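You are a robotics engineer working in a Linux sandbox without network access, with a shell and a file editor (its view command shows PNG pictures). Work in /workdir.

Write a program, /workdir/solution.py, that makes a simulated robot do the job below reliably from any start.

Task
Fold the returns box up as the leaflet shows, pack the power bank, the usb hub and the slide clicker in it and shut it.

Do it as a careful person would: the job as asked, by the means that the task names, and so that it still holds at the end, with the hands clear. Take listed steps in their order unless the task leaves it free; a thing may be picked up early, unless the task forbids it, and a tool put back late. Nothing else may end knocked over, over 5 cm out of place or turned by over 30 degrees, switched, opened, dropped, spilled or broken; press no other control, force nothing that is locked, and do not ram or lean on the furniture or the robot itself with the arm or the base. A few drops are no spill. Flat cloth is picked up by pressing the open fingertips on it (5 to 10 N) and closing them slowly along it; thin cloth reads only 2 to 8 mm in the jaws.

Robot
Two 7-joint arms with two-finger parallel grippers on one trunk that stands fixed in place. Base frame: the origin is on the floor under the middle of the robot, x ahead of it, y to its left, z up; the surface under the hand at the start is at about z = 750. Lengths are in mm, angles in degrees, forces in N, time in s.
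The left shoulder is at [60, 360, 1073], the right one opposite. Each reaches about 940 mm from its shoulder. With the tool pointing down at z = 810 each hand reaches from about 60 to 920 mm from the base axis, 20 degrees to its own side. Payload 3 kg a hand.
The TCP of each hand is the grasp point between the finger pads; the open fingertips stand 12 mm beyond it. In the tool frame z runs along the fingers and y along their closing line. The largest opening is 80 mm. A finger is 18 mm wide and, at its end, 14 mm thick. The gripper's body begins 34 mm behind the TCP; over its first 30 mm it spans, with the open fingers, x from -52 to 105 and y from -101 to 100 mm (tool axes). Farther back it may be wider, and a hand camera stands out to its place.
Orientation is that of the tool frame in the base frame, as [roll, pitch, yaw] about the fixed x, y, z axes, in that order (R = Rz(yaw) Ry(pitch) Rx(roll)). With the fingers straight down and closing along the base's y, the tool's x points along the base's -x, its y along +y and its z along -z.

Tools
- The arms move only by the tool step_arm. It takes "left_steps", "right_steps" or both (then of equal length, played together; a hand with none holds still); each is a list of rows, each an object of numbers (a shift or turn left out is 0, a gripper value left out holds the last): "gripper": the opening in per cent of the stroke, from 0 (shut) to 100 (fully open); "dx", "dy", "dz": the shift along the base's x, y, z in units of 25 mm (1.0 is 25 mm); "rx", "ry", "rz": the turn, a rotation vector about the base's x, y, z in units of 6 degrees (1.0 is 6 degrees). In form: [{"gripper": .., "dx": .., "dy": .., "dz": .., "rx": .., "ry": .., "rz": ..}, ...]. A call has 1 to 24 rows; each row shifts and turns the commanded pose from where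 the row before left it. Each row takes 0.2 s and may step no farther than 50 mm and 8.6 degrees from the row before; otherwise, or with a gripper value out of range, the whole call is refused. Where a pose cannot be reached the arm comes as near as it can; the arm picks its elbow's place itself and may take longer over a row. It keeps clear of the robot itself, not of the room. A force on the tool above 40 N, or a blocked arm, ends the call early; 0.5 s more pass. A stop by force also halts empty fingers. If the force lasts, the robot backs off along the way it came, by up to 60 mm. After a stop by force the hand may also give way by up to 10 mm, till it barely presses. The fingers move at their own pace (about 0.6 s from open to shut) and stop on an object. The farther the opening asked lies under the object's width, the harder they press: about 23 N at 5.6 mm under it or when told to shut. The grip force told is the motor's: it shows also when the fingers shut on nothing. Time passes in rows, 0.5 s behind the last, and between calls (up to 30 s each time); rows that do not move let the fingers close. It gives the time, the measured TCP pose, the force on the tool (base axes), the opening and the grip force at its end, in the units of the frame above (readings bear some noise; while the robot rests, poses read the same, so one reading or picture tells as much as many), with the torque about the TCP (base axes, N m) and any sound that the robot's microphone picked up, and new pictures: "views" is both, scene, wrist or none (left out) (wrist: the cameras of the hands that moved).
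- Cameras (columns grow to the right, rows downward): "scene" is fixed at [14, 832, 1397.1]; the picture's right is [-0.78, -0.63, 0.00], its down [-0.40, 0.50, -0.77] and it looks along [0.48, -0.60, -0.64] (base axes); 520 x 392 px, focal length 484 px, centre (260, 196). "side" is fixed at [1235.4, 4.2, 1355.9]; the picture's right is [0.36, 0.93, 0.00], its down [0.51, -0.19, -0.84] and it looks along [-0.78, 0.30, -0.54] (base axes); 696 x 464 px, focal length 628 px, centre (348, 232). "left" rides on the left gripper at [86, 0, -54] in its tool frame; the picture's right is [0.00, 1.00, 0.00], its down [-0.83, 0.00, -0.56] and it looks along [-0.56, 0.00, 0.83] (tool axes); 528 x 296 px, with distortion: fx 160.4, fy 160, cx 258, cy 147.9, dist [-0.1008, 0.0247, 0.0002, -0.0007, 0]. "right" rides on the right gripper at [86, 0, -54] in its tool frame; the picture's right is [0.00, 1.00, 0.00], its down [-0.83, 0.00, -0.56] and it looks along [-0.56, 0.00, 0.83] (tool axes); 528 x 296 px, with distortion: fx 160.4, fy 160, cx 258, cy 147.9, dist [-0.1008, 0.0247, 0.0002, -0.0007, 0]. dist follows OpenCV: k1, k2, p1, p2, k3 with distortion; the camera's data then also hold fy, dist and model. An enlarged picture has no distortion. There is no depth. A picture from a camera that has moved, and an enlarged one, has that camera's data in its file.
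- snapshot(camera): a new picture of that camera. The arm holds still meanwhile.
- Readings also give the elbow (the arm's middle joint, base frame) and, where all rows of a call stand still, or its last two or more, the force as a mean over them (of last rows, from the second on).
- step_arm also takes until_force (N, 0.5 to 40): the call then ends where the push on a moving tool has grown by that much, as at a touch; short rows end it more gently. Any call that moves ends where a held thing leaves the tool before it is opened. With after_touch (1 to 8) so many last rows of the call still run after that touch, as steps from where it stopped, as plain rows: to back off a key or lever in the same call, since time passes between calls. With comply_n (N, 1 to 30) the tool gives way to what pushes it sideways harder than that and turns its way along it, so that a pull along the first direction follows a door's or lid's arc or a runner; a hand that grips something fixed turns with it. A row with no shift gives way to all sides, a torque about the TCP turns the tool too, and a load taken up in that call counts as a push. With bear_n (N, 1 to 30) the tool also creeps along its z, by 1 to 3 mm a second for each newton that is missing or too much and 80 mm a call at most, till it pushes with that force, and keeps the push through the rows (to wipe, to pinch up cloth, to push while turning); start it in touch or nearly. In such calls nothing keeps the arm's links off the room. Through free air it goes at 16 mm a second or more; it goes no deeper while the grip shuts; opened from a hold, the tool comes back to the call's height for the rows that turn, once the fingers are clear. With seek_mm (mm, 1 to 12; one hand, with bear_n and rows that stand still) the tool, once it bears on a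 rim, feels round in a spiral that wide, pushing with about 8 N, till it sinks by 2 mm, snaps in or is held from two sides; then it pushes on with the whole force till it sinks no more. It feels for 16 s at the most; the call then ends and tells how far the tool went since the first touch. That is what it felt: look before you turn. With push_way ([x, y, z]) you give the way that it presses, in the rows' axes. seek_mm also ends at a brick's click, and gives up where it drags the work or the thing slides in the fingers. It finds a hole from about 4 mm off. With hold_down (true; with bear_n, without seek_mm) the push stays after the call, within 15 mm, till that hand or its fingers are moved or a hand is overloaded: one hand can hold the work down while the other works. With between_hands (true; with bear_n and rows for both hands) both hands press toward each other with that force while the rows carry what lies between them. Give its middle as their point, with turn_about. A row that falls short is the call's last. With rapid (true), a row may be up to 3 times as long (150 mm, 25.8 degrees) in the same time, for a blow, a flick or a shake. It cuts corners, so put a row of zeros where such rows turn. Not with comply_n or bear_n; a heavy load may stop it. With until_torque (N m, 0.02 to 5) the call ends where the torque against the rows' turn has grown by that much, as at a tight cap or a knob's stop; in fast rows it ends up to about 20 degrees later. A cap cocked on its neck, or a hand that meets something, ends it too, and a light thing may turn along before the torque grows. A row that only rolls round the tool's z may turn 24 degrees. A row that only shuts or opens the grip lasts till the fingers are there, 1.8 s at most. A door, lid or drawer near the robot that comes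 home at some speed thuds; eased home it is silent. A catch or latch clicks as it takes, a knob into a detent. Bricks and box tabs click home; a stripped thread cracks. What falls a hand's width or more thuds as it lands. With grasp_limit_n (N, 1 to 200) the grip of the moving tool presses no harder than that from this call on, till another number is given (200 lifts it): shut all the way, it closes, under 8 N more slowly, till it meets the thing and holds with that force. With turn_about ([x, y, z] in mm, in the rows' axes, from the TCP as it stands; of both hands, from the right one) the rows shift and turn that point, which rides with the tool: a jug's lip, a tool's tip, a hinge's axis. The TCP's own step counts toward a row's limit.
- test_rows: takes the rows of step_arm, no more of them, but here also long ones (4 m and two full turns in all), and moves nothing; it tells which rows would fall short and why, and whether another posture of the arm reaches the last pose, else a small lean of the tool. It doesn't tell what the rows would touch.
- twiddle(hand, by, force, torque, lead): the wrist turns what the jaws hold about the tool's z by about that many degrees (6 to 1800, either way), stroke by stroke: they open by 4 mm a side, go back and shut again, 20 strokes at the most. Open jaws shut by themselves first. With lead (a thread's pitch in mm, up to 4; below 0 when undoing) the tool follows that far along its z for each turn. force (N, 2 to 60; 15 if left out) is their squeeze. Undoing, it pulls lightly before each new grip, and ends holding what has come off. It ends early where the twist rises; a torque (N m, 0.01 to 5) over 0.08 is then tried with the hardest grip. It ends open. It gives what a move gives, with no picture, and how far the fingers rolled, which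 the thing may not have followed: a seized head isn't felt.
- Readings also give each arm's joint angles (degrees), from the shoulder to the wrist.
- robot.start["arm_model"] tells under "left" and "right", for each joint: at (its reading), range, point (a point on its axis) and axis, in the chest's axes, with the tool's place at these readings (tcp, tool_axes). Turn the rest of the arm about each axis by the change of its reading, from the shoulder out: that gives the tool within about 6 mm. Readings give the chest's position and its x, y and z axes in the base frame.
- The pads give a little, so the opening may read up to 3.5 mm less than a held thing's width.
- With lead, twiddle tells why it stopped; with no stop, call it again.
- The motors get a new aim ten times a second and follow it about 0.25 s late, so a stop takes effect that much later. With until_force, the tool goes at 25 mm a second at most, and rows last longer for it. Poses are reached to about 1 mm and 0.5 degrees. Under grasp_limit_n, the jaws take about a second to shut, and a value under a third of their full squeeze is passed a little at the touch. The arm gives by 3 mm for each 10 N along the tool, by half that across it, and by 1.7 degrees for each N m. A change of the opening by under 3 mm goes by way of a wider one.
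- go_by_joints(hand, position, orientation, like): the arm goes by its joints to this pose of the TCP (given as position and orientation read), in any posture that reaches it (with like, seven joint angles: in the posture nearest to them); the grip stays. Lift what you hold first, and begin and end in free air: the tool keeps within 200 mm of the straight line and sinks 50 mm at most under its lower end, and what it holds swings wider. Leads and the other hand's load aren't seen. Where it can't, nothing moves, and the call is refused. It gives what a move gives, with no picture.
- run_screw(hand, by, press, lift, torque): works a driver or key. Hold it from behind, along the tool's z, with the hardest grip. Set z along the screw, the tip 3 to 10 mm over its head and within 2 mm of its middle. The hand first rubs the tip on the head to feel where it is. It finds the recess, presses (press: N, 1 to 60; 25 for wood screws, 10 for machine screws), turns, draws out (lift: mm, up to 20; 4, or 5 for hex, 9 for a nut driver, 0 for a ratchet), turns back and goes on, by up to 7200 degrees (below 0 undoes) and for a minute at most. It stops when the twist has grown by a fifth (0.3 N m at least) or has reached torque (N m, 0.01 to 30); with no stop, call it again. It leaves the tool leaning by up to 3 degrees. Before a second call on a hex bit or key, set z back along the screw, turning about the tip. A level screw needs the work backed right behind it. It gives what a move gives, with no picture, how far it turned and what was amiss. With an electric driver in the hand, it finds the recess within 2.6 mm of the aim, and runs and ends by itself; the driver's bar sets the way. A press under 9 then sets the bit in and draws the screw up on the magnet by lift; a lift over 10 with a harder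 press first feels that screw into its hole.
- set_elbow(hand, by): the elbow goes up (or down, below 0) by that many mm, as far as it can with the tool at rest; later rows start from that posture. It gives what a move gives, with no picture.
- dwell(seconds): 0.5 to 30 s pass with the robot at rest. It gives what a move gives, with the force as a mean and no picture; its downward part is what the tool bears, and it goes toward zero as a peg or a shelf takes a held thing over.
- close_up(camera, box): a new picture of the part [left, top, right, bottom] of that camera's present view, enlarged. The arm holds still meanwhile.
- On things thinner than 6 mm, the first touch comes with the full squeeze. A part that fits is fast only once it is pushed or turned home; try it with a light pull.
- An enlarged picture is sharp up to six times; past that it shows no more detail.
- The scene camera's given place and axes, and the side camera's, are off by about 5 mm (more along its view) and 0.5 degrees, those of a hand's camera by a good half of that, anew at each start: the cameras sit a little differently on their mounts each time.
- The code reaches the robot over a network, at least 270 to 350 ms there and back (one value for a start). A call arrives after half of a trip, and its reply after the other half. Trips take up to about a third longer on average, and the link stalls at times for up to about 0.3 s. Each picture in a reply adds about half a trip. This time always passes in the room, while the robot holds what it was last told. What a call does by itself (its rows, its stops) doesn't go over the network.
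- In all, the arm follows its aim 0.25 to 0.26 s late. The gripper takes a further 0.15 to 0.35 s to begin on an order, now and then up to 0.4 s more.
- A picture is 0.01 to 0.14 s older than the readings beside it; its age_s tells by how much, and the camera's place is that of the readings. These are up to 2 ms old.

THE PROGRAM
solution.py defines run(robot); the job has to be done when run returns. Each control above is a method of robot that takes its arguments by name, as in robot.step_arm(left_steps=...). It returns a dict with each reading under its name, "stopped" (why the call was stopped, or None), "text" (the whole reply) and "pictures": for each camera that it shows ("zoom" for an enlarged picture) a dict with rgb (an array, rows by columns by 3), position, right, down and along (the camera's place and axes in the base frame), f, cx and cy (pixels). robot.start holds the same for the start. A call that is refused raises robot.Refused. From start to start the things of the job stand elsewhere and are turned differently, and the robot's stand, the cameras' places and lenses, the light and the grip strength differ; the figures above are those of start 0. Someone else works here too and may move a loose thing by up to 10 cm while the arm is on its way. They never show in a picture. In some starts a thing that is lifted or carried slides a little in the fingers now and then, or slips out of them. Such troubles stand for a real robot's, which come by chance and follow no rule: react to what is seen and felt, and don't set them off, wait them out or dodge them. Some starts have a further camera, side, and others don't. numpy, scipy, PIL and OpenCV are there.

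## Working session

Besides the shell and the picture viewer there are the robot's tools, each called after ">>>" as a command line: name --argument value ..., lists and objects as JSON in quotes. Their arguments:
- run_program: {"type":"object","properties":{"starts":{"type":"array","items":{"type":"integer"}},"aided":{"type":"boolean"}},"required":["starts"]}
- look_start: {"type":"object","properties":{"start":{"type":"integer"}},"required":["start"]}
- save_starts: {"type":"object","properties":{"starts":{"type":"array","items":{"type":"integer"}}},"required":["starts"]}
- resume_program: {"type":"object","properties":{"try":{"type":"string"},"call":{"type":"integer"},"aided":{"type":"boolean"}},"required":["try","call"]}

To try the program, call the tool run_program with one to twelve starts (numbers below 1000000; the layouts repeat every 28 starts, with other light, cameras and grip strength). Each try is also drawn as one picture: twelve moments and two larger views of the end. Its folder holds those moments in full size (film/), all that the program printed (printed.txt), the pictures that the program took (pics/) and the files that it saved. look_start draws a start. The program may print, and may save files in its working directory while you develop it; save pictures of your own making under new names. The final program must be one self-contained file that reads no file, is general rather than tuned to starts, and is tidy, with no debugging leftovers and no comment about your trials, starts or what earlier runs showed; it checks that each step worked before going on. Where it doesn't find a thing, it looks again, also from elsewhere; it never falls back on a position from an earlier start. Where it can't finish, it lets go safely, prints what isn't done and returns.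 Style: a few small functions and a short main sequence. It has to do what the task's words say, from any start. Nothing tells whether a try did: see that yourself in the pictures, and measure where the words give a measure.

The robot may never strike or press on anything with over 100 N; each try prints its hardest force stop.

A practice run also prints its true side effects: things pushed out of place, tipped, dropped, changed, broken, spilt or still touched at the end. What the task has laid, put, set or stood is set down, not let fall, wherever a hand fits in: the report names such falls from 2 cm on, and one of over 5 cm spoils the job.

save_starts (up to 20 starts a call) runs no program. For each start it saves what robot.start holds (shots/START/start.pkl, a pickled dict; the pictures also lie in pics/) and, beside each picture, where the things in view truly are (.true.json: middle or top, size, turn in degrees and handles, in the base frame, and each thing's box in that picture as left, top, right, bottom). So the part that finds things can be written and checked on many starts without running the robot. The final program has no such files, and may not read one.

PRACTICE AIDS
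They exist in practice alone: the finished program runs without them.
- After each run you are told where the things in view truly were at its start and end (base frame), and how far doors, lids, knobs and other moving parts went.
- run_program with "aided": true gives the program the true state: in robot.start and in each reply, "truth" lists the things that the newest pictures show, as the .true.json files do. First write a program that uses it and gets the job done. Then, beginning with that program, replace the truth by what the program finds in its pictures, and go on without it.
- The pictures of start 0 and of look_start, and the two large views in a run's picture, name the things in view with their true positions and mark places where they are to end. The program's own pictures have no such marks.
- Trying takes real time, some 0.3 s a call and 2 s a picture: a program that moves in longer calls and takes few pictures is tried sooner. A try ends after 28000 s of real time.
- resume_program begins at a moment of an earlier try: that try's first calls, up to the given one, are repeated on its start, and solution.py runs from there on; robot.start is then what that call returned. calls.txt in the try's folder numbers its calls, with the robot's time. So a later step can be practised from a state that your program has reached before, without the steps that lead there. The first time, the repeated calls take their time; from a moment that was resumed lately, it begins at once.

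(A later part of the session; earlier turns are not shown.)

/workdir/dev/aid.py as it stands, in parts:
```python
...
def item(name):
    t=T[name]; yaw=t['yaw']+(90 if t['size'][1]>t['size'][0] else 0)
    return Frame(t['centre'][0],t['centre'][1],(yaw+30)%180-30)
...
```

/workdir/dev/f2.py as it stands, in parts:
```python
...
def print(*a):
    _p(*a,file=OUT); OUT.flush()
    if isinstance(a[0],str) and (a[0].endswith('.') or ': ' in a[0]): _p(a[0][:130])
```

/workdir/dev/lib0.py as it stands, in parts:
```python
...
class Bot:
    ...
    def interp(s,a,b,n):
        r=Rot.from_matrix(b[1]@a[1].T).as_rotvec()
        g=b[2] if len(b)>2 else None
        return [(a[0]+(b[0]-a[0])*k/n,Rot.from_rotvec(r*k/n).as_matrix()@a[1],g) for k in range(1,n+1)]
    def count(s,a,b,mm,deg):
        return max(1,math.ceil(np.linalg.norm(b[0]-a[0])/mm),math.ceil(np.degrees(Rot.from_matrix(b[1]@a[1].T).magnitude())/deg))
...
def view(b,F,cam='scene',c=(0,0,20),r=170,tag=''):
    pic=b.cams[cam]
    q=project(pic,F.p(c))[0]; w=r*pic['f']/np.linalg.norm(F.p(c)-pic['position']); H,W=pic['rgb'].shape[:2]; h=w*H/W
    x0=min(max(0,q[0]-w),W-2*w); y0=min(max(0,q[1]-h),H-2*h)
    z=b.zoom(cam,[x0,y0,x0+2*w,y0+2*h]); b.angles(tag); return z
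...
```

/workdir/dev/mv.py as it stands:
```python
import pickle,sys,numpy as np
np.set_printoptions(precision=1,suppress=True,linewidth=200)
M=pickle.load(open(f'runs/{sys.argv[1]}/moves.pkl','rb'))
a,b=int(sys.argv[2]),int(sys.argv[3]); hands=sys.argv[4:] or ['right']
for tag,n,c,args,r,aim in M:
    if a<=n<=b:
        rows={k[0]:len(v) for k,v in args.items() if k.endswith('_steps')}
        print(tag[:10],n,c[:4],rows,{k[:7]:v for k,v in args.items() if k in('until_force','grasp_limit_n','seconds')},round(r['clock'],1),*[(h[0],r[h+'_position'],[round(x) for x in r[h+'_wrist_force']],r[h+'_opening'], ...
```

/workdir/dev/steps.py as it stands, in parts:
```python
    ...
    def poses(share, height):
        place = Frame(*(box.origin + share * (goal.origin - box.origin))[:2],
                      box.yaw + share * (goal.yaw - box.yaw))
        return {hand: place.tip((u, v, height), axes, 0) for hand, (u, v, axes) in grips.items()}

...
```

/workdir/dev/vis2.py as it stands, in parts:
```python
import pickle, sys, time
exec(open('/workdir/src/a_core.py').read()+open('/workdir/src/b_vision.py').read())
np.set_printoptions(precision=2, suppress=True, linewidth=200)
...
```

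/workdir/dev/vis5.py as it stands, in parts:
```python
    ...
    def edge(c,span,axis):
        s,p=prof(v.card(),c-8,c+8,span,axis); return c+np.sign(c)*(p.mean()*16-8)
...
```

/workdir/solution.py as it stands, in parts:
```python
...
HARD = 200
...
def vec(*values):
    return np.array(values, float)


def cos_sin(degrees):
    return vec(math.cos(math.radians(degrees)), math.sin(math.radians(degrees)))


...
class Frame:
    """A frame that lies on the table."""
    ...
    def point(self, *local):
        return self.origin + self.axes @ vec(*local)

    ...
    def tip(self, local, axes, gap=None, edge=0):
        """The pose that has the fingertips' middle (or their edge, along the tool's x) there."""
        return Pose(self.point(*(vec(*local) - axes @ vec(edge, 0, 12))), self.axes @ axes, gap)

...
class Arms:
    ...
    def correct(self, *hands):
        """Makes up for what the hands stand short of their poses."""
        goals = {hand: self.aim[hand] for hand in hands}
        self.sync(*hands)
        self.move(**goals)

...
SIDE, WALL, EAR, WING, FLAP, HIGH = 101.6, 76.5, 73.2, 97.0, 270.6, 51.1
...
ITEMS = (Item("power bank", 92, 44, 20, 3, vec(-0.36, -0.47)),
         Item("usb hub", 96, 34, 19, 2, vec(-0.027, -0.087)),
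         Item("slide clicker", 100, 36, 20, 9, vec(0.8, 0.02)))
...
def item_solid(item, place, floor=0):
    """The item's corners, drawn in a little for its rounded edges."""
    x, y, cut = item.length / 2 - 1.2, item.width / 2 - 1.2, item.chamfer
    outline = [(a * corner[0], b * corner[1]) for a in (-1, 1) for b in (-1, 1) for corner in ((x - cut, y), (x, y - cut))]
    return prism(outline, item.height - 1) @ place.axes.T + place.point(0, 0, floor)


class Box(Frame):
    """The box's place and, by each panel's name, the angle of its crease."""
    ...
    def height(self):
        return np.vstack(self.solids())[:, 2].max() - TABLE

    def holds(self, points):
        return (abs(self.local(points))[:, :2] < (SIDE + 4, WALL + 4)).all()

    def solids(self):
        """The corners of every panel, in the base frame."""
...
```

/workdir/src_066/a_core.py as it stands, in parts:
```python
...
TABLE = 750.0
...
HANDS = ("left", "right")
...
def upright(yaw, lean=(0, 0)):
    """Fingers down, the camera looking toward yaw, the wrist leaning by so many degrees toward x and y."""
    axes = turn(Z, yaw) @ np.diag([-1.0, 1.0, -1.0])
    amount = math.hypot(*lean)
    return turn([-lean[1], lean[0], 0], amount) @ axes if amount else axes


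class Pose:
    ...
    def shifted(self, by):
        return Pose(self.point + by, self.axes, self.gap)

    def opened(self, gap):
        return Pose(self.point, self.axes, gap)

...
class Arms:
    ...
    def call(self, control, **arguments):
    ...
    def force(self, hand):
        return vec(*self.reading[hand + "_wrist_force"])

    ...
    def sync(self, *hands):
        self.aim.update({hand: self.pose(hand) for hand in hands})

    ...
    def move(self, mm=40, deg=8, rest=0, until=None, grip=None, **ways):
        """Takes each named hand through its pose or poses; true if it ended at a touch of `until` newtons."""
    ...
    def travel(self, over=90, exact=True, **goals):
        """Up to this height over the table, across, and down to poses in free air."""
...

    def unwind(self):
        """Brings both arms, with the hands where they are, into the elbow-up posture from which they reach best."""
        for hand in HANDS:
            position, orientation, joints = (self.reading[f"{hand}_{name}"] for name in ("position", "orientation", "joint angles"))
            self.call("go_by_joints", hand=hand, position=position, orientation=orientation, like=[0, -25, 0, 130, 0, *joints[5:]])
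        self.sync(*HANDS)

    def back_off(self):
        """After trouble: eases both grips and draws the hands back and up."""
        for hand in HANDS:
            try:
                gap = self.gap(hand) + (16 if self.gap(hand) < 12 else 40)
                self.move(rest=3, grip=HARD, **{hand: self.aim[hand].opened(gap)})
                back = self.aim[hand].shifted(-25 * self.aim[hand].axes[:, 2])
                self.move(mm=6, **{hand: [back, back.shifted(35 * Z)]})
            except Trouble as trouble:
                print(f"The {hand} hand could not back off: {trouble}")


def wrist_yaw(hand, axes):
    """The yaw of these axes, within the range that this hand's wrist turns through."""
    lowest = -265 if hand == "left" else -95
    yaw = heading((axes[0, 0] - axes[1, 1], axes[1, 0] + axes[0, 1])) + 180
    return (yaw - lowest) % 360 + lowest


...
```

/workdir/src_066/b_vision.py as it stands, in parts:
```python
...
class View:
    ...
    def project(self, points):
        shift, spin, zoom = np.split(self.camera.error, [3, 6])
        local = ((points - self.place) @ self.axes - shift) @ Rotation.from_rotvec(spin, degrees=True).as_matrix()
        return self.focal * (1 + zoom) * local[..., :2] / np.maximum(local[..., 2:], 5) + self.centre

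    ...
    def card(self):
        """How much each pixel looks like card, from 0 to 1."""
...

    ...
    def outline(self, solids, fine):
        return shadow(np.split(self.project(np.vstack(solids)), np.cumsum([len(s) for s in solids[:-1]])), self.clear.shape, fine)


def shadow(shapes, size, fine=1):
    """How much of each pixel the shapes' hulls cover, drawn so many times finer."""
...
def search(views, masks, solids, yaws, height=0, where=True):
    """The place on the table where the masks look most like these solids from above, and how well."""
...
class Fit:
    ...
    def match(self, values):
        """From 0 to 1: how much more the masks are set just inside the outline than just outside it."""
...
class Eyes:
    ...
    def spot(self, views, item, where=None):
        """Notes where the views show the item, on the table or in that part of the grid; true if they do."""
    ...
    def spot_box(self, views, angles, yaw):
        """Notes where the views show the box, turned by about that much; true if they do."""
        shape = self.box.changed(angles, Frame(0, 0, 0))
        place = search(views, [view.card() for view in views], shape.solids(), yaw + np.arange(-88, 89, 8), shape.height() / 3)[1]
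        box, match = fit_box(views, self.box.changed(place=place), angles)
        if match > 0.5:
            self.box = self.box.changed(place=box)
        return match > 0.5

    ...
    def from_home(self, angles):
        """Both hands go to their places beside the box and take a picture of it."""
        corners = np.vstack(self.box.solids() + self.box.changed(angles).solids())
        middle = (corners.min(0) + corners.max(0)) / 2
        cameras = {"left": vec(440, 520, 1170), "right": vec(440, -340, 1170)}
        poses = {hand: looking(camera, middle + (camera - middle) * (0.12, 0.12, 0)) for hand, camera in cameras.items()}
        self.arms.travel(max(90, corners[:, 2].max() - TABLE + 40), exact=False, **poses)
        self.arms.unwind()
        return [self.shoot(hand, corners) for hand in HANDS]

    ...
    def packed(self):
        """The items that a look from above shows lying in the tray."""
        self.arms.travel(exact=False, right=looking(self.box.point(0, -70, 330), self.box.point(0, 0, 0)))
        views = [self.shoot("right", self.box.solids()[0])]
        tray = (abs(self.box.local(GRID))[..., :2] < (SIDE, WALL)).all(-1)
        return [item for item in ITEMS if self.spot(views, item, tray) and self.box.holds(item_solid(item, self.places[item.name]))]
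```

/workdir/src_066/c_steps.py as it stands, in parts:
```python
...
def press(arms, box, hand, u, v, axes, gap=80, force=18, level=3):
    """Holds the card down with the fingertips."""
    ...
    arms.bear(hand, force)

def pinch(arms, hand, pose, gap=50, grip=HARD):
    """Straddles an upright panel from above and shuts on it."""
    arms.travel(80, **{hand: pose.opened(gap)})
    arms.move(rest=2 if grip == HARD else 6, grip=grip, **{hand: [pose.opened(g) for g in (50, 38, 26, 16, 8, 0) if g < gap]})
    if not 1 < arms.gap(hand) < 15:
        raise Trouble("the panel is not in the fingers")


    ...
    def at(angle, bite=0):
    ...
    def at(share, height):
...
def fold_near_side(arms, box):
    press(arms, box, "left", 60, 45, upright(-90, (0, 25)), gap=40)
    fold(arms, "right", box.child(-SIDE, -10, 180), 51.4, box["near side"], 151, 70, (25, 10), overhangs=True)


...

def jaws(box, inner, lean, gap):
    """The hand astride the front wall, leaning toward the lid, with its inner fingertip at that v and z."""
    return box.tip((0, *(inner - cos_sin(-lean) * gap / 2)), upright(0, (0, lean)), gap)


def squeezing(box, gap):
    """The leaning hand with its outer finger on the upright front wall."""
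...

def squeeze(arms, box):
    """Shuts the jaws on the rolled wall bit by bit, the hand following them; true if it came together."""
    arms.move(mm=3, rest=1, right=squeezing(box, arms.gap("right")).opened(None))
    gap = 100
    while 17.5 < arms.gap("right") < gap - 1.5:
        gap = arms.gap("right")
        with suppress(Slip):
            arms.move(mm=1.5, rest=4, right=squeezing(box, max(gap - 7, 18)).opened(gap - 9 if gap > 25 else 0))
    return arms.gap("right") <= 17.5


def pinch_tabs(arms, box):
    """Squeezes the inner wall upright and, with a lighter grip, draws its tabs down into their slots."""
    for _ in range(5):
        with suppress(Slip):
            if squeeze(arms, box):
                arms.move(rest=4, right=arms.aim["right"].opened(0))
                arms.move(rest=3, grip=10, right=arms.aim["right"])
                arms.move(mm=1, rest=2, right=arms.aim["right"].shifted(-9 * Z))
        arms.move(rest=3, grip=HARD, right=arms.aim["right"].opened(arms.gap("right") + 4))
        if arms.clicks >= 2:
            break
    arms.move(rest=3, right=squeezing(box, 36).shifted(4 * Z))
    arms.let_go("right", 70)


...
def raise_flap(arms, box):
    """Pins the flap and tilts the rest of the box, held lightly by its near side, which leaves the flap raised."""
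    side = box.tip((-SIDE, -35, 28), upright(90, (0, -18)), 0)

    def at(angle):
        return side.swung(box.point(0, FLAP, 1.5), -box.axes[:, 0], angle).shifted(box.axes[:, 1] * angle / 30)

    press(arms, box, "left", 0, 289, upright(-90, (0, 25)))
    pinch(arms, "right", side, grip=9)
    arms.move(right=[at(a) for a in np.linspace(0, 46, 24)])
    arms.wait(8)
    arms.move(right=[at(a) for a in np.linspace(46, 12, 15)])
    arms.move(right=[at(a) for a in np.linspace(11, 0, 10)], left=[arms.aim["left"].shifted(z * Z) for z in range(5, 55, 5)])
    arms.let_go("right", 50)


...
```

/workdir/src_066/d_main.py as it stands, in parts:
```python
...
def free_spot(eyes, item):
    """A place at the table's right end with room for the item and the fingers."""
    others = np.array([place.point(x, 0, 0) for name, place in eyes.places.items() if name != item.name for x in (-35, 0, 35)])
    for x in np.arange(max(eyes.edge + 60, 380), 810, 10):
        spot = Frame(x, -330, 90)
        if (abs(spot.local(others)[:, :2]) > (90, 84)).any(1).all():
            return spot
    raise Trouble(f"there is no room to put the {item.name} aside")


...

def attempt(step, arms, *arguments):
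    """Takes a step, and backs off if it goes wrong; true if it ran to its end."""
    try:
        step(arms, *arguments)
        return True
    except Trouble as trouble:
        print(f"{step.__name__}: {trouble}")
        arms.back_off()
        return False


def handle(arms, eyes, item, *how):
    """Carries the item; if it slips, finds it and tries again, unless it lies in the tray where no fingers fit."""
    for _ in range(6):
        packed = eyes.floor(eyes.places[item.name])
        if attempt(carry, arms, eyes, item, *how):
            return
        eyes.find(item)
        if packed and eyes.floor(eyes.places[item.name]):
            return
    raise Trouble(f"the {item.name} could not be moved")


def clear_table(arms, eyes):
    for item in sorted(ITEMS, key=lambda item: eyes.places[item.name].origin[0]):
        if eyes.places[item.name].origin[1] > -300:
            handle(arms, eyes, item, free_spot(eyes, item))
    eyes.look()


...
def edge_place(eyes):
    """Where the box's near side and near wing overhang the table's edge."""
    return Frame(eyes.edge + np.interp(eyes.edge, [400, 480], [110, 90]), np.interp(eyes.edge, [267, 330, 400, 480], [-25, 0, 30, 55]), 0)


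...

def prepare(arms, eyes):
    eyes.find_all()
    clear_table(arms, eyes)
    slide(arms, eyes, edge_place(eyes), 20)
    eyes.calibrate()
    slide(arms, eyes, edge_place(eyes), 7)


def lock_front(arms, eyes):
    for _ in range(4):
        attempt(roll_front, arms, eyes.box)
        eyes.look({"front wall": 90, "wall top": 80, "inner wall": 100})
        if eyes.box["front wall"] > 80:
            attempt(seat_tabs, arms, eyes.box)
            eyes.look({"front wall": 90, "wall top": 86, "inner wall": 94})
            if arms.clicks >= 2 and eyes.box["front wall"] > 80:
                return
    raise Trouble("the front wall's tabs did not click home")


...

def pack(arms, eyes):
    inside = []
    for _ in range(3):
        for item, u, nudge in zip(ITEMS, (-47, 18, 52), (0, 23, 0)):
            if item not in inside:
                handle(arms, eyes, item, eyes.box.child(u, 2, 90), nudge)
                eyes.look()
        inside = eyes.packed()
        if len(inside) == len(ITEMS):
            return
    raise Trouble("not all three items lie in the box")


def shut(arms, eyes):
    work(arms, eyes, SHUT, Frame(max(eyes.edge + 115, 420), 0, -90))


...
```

View /workdir/runs/066_start22/film.png

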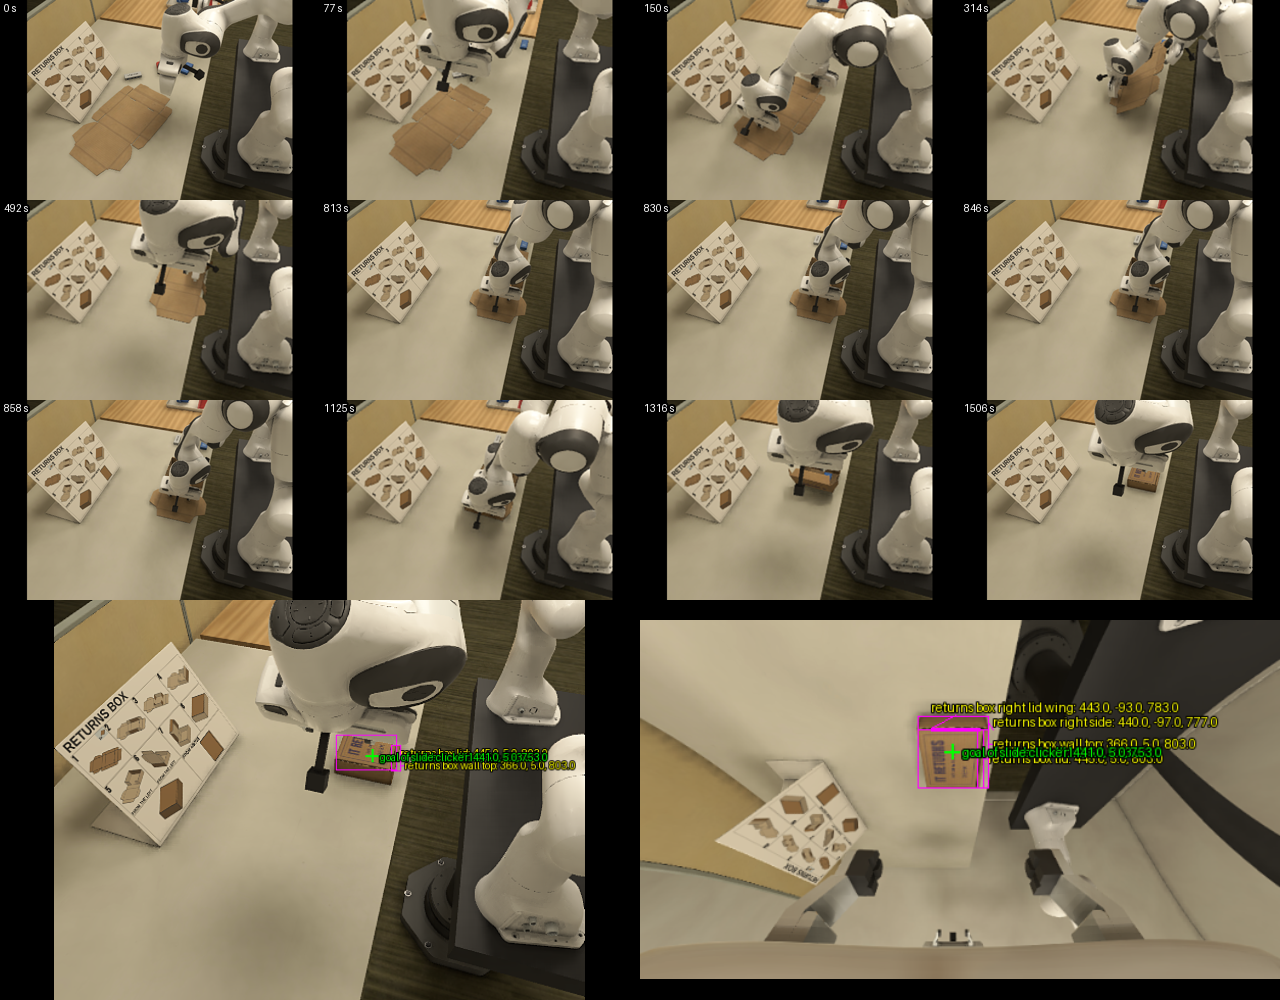

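```bash
cd /workdir; python3 - <<'E'
import re,glob
for d in sorted(glob.glob('runs/066*/out.txt')):
    out=[]
    for l in open(d):
        m=re.match(r'\s+(\d+) tip \[\s*(\S+)\s+(\S+)\s*\] gap (\S+) (\S+) F \[\s*(\S+)\s+(\S+)\s*\] \[\s*(\S+)\s+(\S+)\s+(\S+)\s*\].* (\d)$',l)
        if m:
            n,v,z,g,G,Fv,Fz,a,b,c,k=map(float,m.groups())
            if a+b+c>228 and g<45 and not k: out.append(f"{g:.0f}:{G:.0f},{Fv:.0f},{Fz:.0f}|{a+b+c:.0f}")
    print(d.split('/')[1][9:],' '.join(out))
E
sed -e "s/'//g" -e 's/\.0,/,/g; s/  */ /g' runs/066_start22/out.txt | sed -n '/^crease_lid/,$p' | cut -c1-130; python3 dev/mv.py 066_start22 138 143 left right
```

```text
16 40:1,3,3|240 40:1,3,3|243 39:0,2,3|242 24:15,1,2|257 15:34,-2,3|270 15:34,-0,5|270 15:12,-1,1|271
18 39:1,3,3|242 39:0,2,3|245 39:0,2,2|245 32:4,9,1|248 27:12,10,-1|253 22:13,9,-0|261 15:23,6,0|270 15:23,6,2|270 16:10,6,1|270
19 40:1,3,2|238 40:1,3,3|242 40:1,3,2|242 32:2,4,2|248 26:14,5,3|254 19:11,4,4|264 15:24,1,4|270 15:23,0,5|271 16:10,1,4|271
20 40:1,3,4|238 39:0,2,4|244 39:0,2,3|243 32:6,6,-1|248 26:14,8,3|254 20:14,6,1|262 15:27,4,2|270 15:27,4,2|271 15:12,5,1|271
21 40:0,3,4|241 40:0,3,4|244 40:0,2,2|243 26:14,0,3|253 20:12,-1,4|263 15:28,-0,3|271 15:28,-1,3|271 16:11,-1,3|271
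22 39:0,2,4|240 39:0,2,3|242 39:0,2,3|242 32:5,5,-0|248 26:14,7,2|254 20:14,6,3|263 15:30,3,5|270 15:30,2,5|270 16:12,3,4|270
23 40:1,3,4|244 39:1,3,2|246 39:1,3,2|246 31:4,8,1|249 25:14,9,1|255 18:12,7,2|265 14:32,6,2|270 14:33,7,3|270 15:11,7,0|270
24 40:1,4,2|240 40:1,2,4|243 40:0,1,2|243 32:2,5,1|248 40:1,2,1|244 39:1,2,1|247 39:1,1,-0|247 32:3,7,-1|249 26:12,10,2|253 22:14,11,0|258 15:24,7,3|271 15:24,6,3|271 16:11,6,2|270
25 40:0,3,4|239 40:0,3,4|244 40:1,2,4|244 32:2,4,0|248 28:12,8,-0|252 23:13,8,0|259 15:24,6,3|270 15:22,6,1|270 15:11,6,1|270
26 39:0,2,4|238 39:1,2,4|244 40:1,2,2|244 32:6,4,0|248 26:14,5,3|255 19:12,4,2|266 15:39,2,4|270 15:39,2,4|270 15:12,3,1|271
27 39:1,2,4|243 40:2,3,1|246 40:1,4,1|245 32:3,7,-0|248 26:14,8,2|254 19:12,9,1|264 15:31,6,3|270 15:30,6,2|270 16:12,5,2|270
6 40:1,2,1|240 40:1,2,3|243 40:0,2,2|242 32:4,6,-0|248 27:12,9,0|253 21:13,6,4|261 15:31,4,4|270 15:31,4,4|270 16:12,4,4|271
crease_lid 440 1248 [471.3 27.3] -2.8 err [1.3 1.3] bw:47/23 lid:9/12 clk 2
 hover power bank 443 -0.01 [-2.5 12. ] [ 18.5 -85. ]
packed 445 320.0 {power: [377, -318, 94.0], usb h: [560, -330, 90.0], slide: [470, -330, 90.0]} 0
find 450 320.0 {power: [360, -236, 90.0], usb h: [560, -330, 90.0], slide: [470, -330, 90.0]} 
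 hover power bank 453 0.82 [-0. 2.] [ 1. -1.]
carry 467 1301 [471.1 27.5] -2.8 err [1.1 1.5] clk 2
 hover usb hub 470 0.72 [2.1 3.2] [ 0.1 -0.8]
carry: stopped in row 1 (right hand): the held thing left the tool; the commanded pose is now the measured one
packed 481 320.0 {power: [428, 32, 90.0], usb h: [562, -327, 90.0], slide: [470, -330, 90.0]} 1
find 486 320.0 {power: [428, 32, 90.0], usb h: [480, -120, 90.0], slide: [470, -330, 90.0]} 
 hover usb hub 489 0.73 [ 1.3 -2.1] [ 0.3 -0.1]
carry 503 1374 [470.9 27.3] -2.8 err [0.9 1.3] clk 2
 hover slide clicker 506 0.83 [1.4 4.3] [ 0.4 -0.7]
carry 520 1409 [471.1 27.4] -2.8 err [1.1 1.4] clk 2
packed 522 320.0 {power: [408, 32, 90.0], usb h: [468, 32, 90.0], slide: [524, 28, 90.0]} 3
slide_tray 534 1440 [436.6 4.5] -90.0 err [2.6 0.5] clk 2
tuck_lid 546 1473 [438.7 5.3] -89.8 err [0.7 0.3] bw:87/44 lid:75/76 nw:88/88 fw:88/88 clk 2
press_lid 556 1505 [439.7 5.6] -89.7 err [-0.3 0.6] bw:87/44 lid:98/91 clk 2
The box is folded up, packed and shut.
fold_near_ 138 step {'r': 1} {} 344.4 ('l', [499.7, 42.6, 767.6], [-3, 0, 17], 40.1, 1) ('r', [268.8, -14.9, 750.7], [0, 0, 0], 69.4, 0) 
fold_near_ 139 step {'r': 10} {} 347.4 ('l', [499.8, 42.5, 767.6], [-3, 1, 17], 40.1, 1) ('r', [280.3, -15.4, 745.1], [-1, 1, 0], 69.3, 0) 
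fold_near_ 140 step {'r': 24} {} 353.0 ('l', [501.1, 42.3, 767.7], [0, -1, 16], 40.1, 0) ('r', [326.3, -13.9, 796.2], [-5, -2, 1], 69.3, 0) 
fold_near_ 141 step {'r': 17} {} 357.1 ('l', [501.3, 42.7, 768.1], [1, 0, 0], 40.1, 0) ('r', [358.0, -12.9, 788.4], [-1, 1, 3], 69.4, 0) stopped in row 17 (left hand): the force on the tool passed its limit at 40 N (the readings are from after the stop); th
fold_near_ 142 step {'l': 4} {'grasp_l': 200} 359.4 ('l', [501.6, 42.3, 768.1], [-2, 0, 4], 79.8, 0) ('r', [358.1, -13.3, 787.1], [-2, 0, 3], 69.4, 0) 
fold_near_ 143 step {'l': 11} {} 362.4 ('l', [500.8, 53.3, 825.0], [0, -1, 0], 79.9, 0) ('r', [358.3, -13.1, 787.0], [-1, 1, 4], 69.4, 0) 
```

```bash
cd /workdir; python3 - <<'E'
p='src/c_steps.py'; s=open(p).read()
old=s[s.index('def squeeze('):s.index('def pinch_tabs(')]
new='''def squeeze(arms, box, push):
    """Shuts the jaws on the rolled wall bit by bit, the hand following with that push; true if it came together."""
    arms.move(mm=3, rest=1, right=squeezing(box, arms.gap("right")).opened(None))
    gap, give, inward = 100, 0, box.axes[:, 1]
    while 17.5 < arms.gap("right") < gap - 1.5:
        gap = arms.gap("right")
        give += (arms.force("right") @ inward - push) / 4
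        goal = squeezing(box, max(gap - 7, 18)).shifted(give * inward)
        with suppress(Slip):
            arms.move(mm=1.5, rest=4, right=goal.opened(gap - 9 if gap > 25 else 0))
    return arms.gap("right") <= 17.5


'''
s=s.replace(old,new)
s=s.replace('''    for _ in range(5):
        with suppress(Slip):
            if squeeze(arms, box):''','''    for push in (0, 2, 4, 7, 10):
        with suppress(Slip):
            if squeeze(arms, box, push):''')
s=s.replace('''press(arms, box, "left", 60, 45, upright(-90, (0, 25)), gap=40)''','''press(arms, box, "left", 60, 45, upright(-90, (0, 25)), gap=40, force=21)''')
open(p,'w').write(s)

p='src/a_core.py'; s=open(p).read()
old=s[s.index('    def unwind(self):'):s.index('    def back_off(self):')]
new='''    def unwind(self):
        """Brings both arms, with the hands where they are, into the elbow-up posture from which they reach best."""
        for hand in HANDS:
            pose = {name: self.reading[f"{hand}_{name}"] for name in ("position", "orientation")}
            wrist = self.reading[hand + "_joint angles"][5:]
            with suppress(Trouble):
                self.call("go_by_joints", hand=hand, like=[0, -25, 0, 130, 0, *wrist], **pose)
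        self.sync(*HANDS)

'''
s=s.replace(old,new)
s=s.replace('''def wrist_yaw(hand, axes):''','''def attempt(step, arms, *arguments):
    """Takes a step, and backs off if it goes wrong; true if it ran to its end."""
    try:
        step(arms, *arguments)
        return True
    except Trouble as trouble:
        print(f"{step.__name__}: {trouble}")
        arms.back_off()
        return False


def wrist_yaw(hand, axes):''')
open(p,'w').write(s)

p='src/d_main.py'; s=open(p).read()
old=s[s.index('def attempt('):s.index('def handle(')]
s=s.replace(old,'')
open(p,'w').write(s)

p='src/b_vision.py'; s=open(p).read()
s=s.replace('''        self.arms.travel(max(90, corners[:, 2].max() - TABLE + 40), exact=False, **poses)
        self.arms.unwind()
''','''        over = max(90, corners[:, 2].max() - TABLE + 40)
        try:
            self.arms.travel(over, exact=False, **poses)
        except Trouble:
            self.arms.back_off()
            for hand in HANDS:
                self.arms.travel(over, exact=False, **{hand: poses[hand]})
        self.arms.unwind()
''')
open(p,'w').write(s)
E
./mk.sh src/*.py; python3 -m pyflakes solution.py 2>&1 | head; wc -l solution.py; awk 'length>125{print FILENAME":"NR": "length}' solution.py; grep -n "truth\|open(\|pickle\|#" solution.py | grep -v "opened(" | head -20
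python3 - <<'E'
import ast,re
s=open('/workdir/solution.py').read()
t=ast.parse(s)
for n in ast.walk(t):
    if isinstance(n,(ast.FunctionDef,ast.ClassDef)) and len(re.findall(r'\b'+n.name+r'\b',s))<2 and not n.name.startswith('__'): print('unused',n.name)
    if isinstance(n,ast.FunctionDef) and n.end_lineno-n.lineno>24: print('long',n.name,n.end_lineno-n.lineno)
E
```

```text
python3.13: No module named pyflakes
1170 solution.py
solution.py:400: 130
solution.py:554: 130
solution.py:621: 132
solution.py:636: 126
solution.py:816: 132
solution.py:1038: 127
solution.py:1098: 138
28:# ---------------------------------------------------------------- geometry
100:# ---------------------------------------------------------------- arms
248:# ---------------------------------------------------------------- the things
252:# A tint is the log of red over green and of green over blue, less the table's.
327:# ---------------------------------------------------------------- seeing
624:# ---------------------------------------------------------------- ways to handle card
700:# ---------------------------------------------------------------- folding the box up
896:# ---------------------------------------------------------------- shutting it
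964:# ---------------------------------------------------------------- the items
1046:# ---------------------------------------------------------------- the job
1048:# Each step, and for each crease that it moves, the least angle that will do and the usual one.
long roll_front 38
unused run
```

```bash
cd /workdir; python3 - <<'E'
def edit(p,*pairs):
    s=open(p).read()
    for a,b in pairs:
        assert s.count(a)==1,(p,a,s.count(a))
        s=s.replace(a,b)
    open(p,'w').write(s)
p='src/c_steps.py'; s=open(p).read()
old=s[s.index('def jaws('):s.index('def squeeze(')]
new='''def strip_way(angle):
    """The v and z of the way in which a panel of the front strip points, when turned up by this angle."""
    return cos_sin(180 - angle)


def jaws(box, inner, lean, gap):
    """The hand astride the front wall, leaning toward the lid, with its inner fingertip at that v and z."""
    return box.tip((0, *(inner - cos_sin(-lean) * gap / 2)), upright(0, (0, lean)), gap)


def behind(box, wall):
    """The inner finger's back against the end of the strip when the front wall stands at this angle."""
    inner = wall + box["wall top"] + box["inner wall"]
    end = HIGH * strip_way(wall) + 6.8 * strip_way(wall + box["wall top"]) + 49.6 * strip_way(inner)
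    v, z = end + 1.5 * strip_way(inner - 90) - 13.5 * strip_way(max(90, inner))
    return box.tip((0, v - WALL - 48, z), upright(0), 60)


def astride(box, wall, gap=80, clear=0):
    """The outer fingertip behind the top of the front wall when that stands at this angle."""
    top = vec(-WALL - clear, 1.5) + HIGH * strip_way(wall) + 1.5 * strip_way(wall - 90)
    return jaws(box, top - 13 * strip_way(max(66, wall)) + gap * cos_sin(32), -32, gap)


def rolling(box, angle, gap):
    """The inner fingertip on the inner wall when that points at this angle."""
    crease = vec(np.interp(angle, [150, 190], [-WALL - 12, -WALL]), 52.6) + 6.8 * strip_way(min(188, angle / 2 + 75))
    pad = crease + np.interp(angle, [195, 235], [35, 41]) * strip_way(angle) + 0.5 * strip_way(angle - 90)
    return jaws(box, pad, np.interp(angle, [216, 243], [0, 20]), gap)


def squeezing(box, gap):
    """The leaning hand with its outer finger on the upright front wall."""
    return jaws(box, vec(-86.8, 28.5) + gap * cos_sin(-20), 20, gap)


def roll_front(arms, box):
    """Pushes the front wall up from however it stands, rolls the inner wall over the ears and locks it."""
    start, bend = box["front wall"], box["wall top"] + box["inner wall"]
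    press(arms, box, "left", 0, 180, upright(-90, (0, 20)), force=20)
    if start > 80:
        arms.travel(right=squeezing(box, 36).opened(52))
    elif bend > 75:
        arms.travel(120, right=astride(box, start, clear=16))
        arms.move(mm=3, rest=3, right=[astride(box, a) for a in np.linspace(start, 90, 4)]
                  + [astride(box, 90, gap) for gap in range(75, 38, -6)])
        arms.move(mm=2, deg=2.5, rest=3, right=[rolling(box, a, 39) for a in (218, 225, 231, 237, 243)])
    else:
        arms.travel(120, right=behind(box, start - 8))
        arms.move(rest=1, right=[behind(box, a) for a in np.linspace(start, 86, 9)]
                  + [rolling(box, a, 60) for a in np.arange(90 + max(0, bend), 196, 7)])
        arms.move(mm=2, deg=2.5, rest=3,
                  right=[rolling(box, a, np.interp(a, [195, 229], [60, 39.5])) for a in range(201, 244, 7)])
    if arms.force("right")[2] < 10:
        arms.correct("right")
    pinch_tabs(arms, box)


'''
open(p,'w').write(s.replace(old,new))
edit(p,('''    arms.move(rest=2 if grip == HARD else 6, grip=grip, **{hand: [pose.opened(g) for g in (50, 38, 26, 16, 8, 0) if g < gap]})
''','''    closing = [pose.opened(g) for g in (50, 38, 26, 16, 8, 0) if g < gap]
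    arms.move(rest=2 if grip == HARD else 6, grip=grip, **{hand: closing})
'''),
('''    arms.move(right=[at(a) for a in np.linspace(11, 0, 10)], left=[arms.aim["left"].shifted(z * Z) for z in range(5, 55, 5)])
''','''    arms.move(right=[at(a) for a in np.linspace(11, 0, 10)],
              left=[arms.aim["left"].shifted(z * Z) for z in range(5, 55, 5)])
'''))
edit('src/b_vision.py',
('''        return shadow(np.split(self.project(np.vstack(solids)), np.cumsum([len(s) for s in solids[:-1]])), self.clear.shape, fine)
''','''        shapes = np.split(self.project(np.vstack(solids)), np.cumsum([len(solid) for solid in solids[:-1]]))
        return shadow(shapes, self.clear.shape, fine)
'''),
('''        place = search(views, [view.card() for view in views], shape.solids(), yaw + np.arange(-88, 89, 8), shape.height() / 3)[1]
''','''        masks = [view.card() for view in views]
        _, place = search(views, masks, shape.solids(), yaw + np.arange(-88, 89, 8), shape.height() / 3)
'''),
('''        return [item for item in ITEMS if self.spot(views, item, tray) and self.box.holds(item_solid(item, self.places[item.name]))]
''','''        return [item for item in ITEMS
                if self.spot(views, item, tray) and self.box.holds(item_solid(item, self.places[item.name]))]
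'''))
edit('src/d_main.py',
('''    others = np.array([place.point(x, 0, 0) for name, place in eyes.places.items() if name != item.name for x in (-35, 0, 35)])
''','''    others = np.array([place.point(x, 0, 0) for name, place in eyes.places.items() if name != item.name
                       for x in (-35, 0, 35)])
'''),
('''    return Frame(eyes.edge + np.interp(eyes.edge, [400, 480], [110, 90]), np.interp(eyes.edge, [267, 330, 400, 480], [-25, 0, 30, 55]), 0)
''','''    inset = np.interp(eyes.edge, [400, 480], [110, 90])
    return Frame(eyes.edge + inset, np.interp(eyes.edge, [267, 330, 400, 480], [-25, 0, 30, 55]), 0)
'''),
('''def clear_table(arms, eyes):
''','''def clear_table(arms, eyes):
    """Puts the items aside, out of the way of the blank."""
'''),
('''def prepare(arms, eyes):
''','''def prepare(arms, eyes):
    """Finds the things, makes room and brings the blank to the table's edge."""
'''),
('''def lock_front(arms, eyes):
''','''def lock_front(arms, eyes):
    """Rolls the front wall till both tabs have been heard to click and it is seen to stay up."""
'''),
('''def pack(arms, eyes):
''','''def pack(arms, eyes):
    """Sets the items down side by side in the tray, and looks whether all three lie in it."""
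'''),
('''def shut(arms, eyes):
''','''def shut(arms, eyes):
    """Turns the box so that each hand has a wing before it, and shuts the lid."""
'''))
E
./mk.sh src/*.py; awk 'length>125{print FILENAME":"NR": "length}' solution.py
python3 - <<'E'
# the split functions give the same poses as before
import sys,types,numpy as np,glob
def load(d):
    m=types.ModuleType('m'); exec(''.join(open(f).read() for f in sorted(glob.glob(d+'/*.py'))),m.__dict__); return m
def trace(m,ang):
    out=[]
    class A:
        aim={}
        def travel(s,*a,**k): out.extend(v for v in k.values() if isinstance(v,m.Pose))
        def move(s,*a,**k):
            for h in('left','right'):
                if h in k: out.extend(k[h] if isinstance(k[h],list) else [k[h]])
        def bear(s,*a): pass
        def force(s,h): return np.array([0,0,20.])
    m.pinch_tabs=lambda *a:None
    m.roll_front(A(),m.Box(500,10,3,ang)); return np.array([np.r_[p.point,p.axes.ravel(),p.gap] for p in out])
a,b=load('/workdir/src_066'),load('/workdir/src')
for ang in({'front wall':37,'wall top':1,'inner wall':2},{'front wall':52,'wall top':57,'inner wall':30},{'front wall':88}):
    x,y=trace(a,ang),trace(b,ang); print(x.shape,abs(x-y).max())
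E
cp -r src src_067; cp solution.py solution_067.py; sed -n '1,12p' solution.py; tail -62 solution.py
```

```text
(34, 13) 0.0
(19, 13) 0.0
(3, 13) 0.0
"""Folds the returns box, packs the three items in it and shuts it.

Places on the box are given as (u, v, z) from the middle of its base: u across it, v toward
its lid, z up from the table. While it is folded, its "near" side faces the robot.
"""
import math
from collections import namedtuple
from contextlib import suppress

import cv2
import numpy as np
from scipy.spatial.transform import Rotation
                break
        else:
            raise Trouble(f"{step.__name__.replace('_', ' ')} did not work")


def prepare(arms, eyes):
    """Finds the things, makes room and brings the blank to the table's edge."""
    eyes.find_all()
    clear_table(arms, eyes)
    slide(arms, eyes, edge_place(eyes), 20)
    eyes.calibrate()
    slide(arms, eyes, edge_place(eyes), 7)


def lock_front(arms, eyes):
    """Rolls the front wall till both tabs have been heard to click and it is seen to stay up."""
    for _ in range(4):
        attempt(roll_front, arms, eyes.box)
        eyes.look({"front wall": 90, "wall top": 80, "inner wall": 100})
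        if eyes.box["front wall"] > 80:
            attempt(seat_tabs, arms, eyes.box)
            eyes.look({"front wall": 90, "wall top": 86, "inner wall": 94})
            if arms.clicks >= 2 and eyes.box["front wall"] > 80:
                return
    raise Trouble("the front wall's tabs did not click home")


def fold_up(arms, eyes):
    work(arms, eyes, TRAY)
    lock_front(arms, eyes)
    work(arms, eyes, WINGS, edge_place(eyes))
    work(arms, eyes, LID, Frame(np.clip(470, eyes.edge + 115, eyes.edge + 175), 25, -3))


def pack(arms, eyes):
    """Sets the items down side by side in the tray, and looks whether all three lie in it."""
    inside = []
    for _ in range(3):
        for item, u, nudge in zip(ITEMS, (-47, 18, 52), (0, 23, 0)):
            if item not in inside:
                handle(arms, eyes, item, eyes.box.child(u, 2, 90), nudge)
                eyes.look()
        inside = eyes.packed()
        if len(inside) == len(ITEMS):
            return
    raise Trouble("not all three items lie in the box")


def shut(arms, eyes):
    """Turns the box so that each hand has a wing before it, and shuts the lid."""
    work(arms, eyes, SHUT, Frame(max(eyes.edge + 115, 420), 0, -90))


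def run(robot):
    arms = Arms(robot)
    eyes = Eyes(arms)
    stages = [(prepare, "laid out"), (fold_up, "folded up"), (pack, "packed"), (shut, "shut")]
    for k, (stage, _) in enumerate(stages):
        if not attempt(stage, arms, eyes):
            print("Not done: the box is not " + ", not ".join(state for _, state in stages[k:]) + ".")
            return
    print("The box is folded up, packed and shut.")
```

```bash
cd /workdir && ls && cmp solution.py solution_067.py && wc -l solution.py && grep -n -i "truth\|open(\|pickle\|imwrite" solution.py | head; python3 -m py_compile solution.py && echo ok
```

```text
__pycache__
ck
dev
geo.py
mk.sh
mont.py
pics
pr.sh
runs
shots
solution.py
solution_067.py
src
src_063
src_064
src_065
src_066
src_067
start0
summ.py
v
1189 solution.py
ok
```

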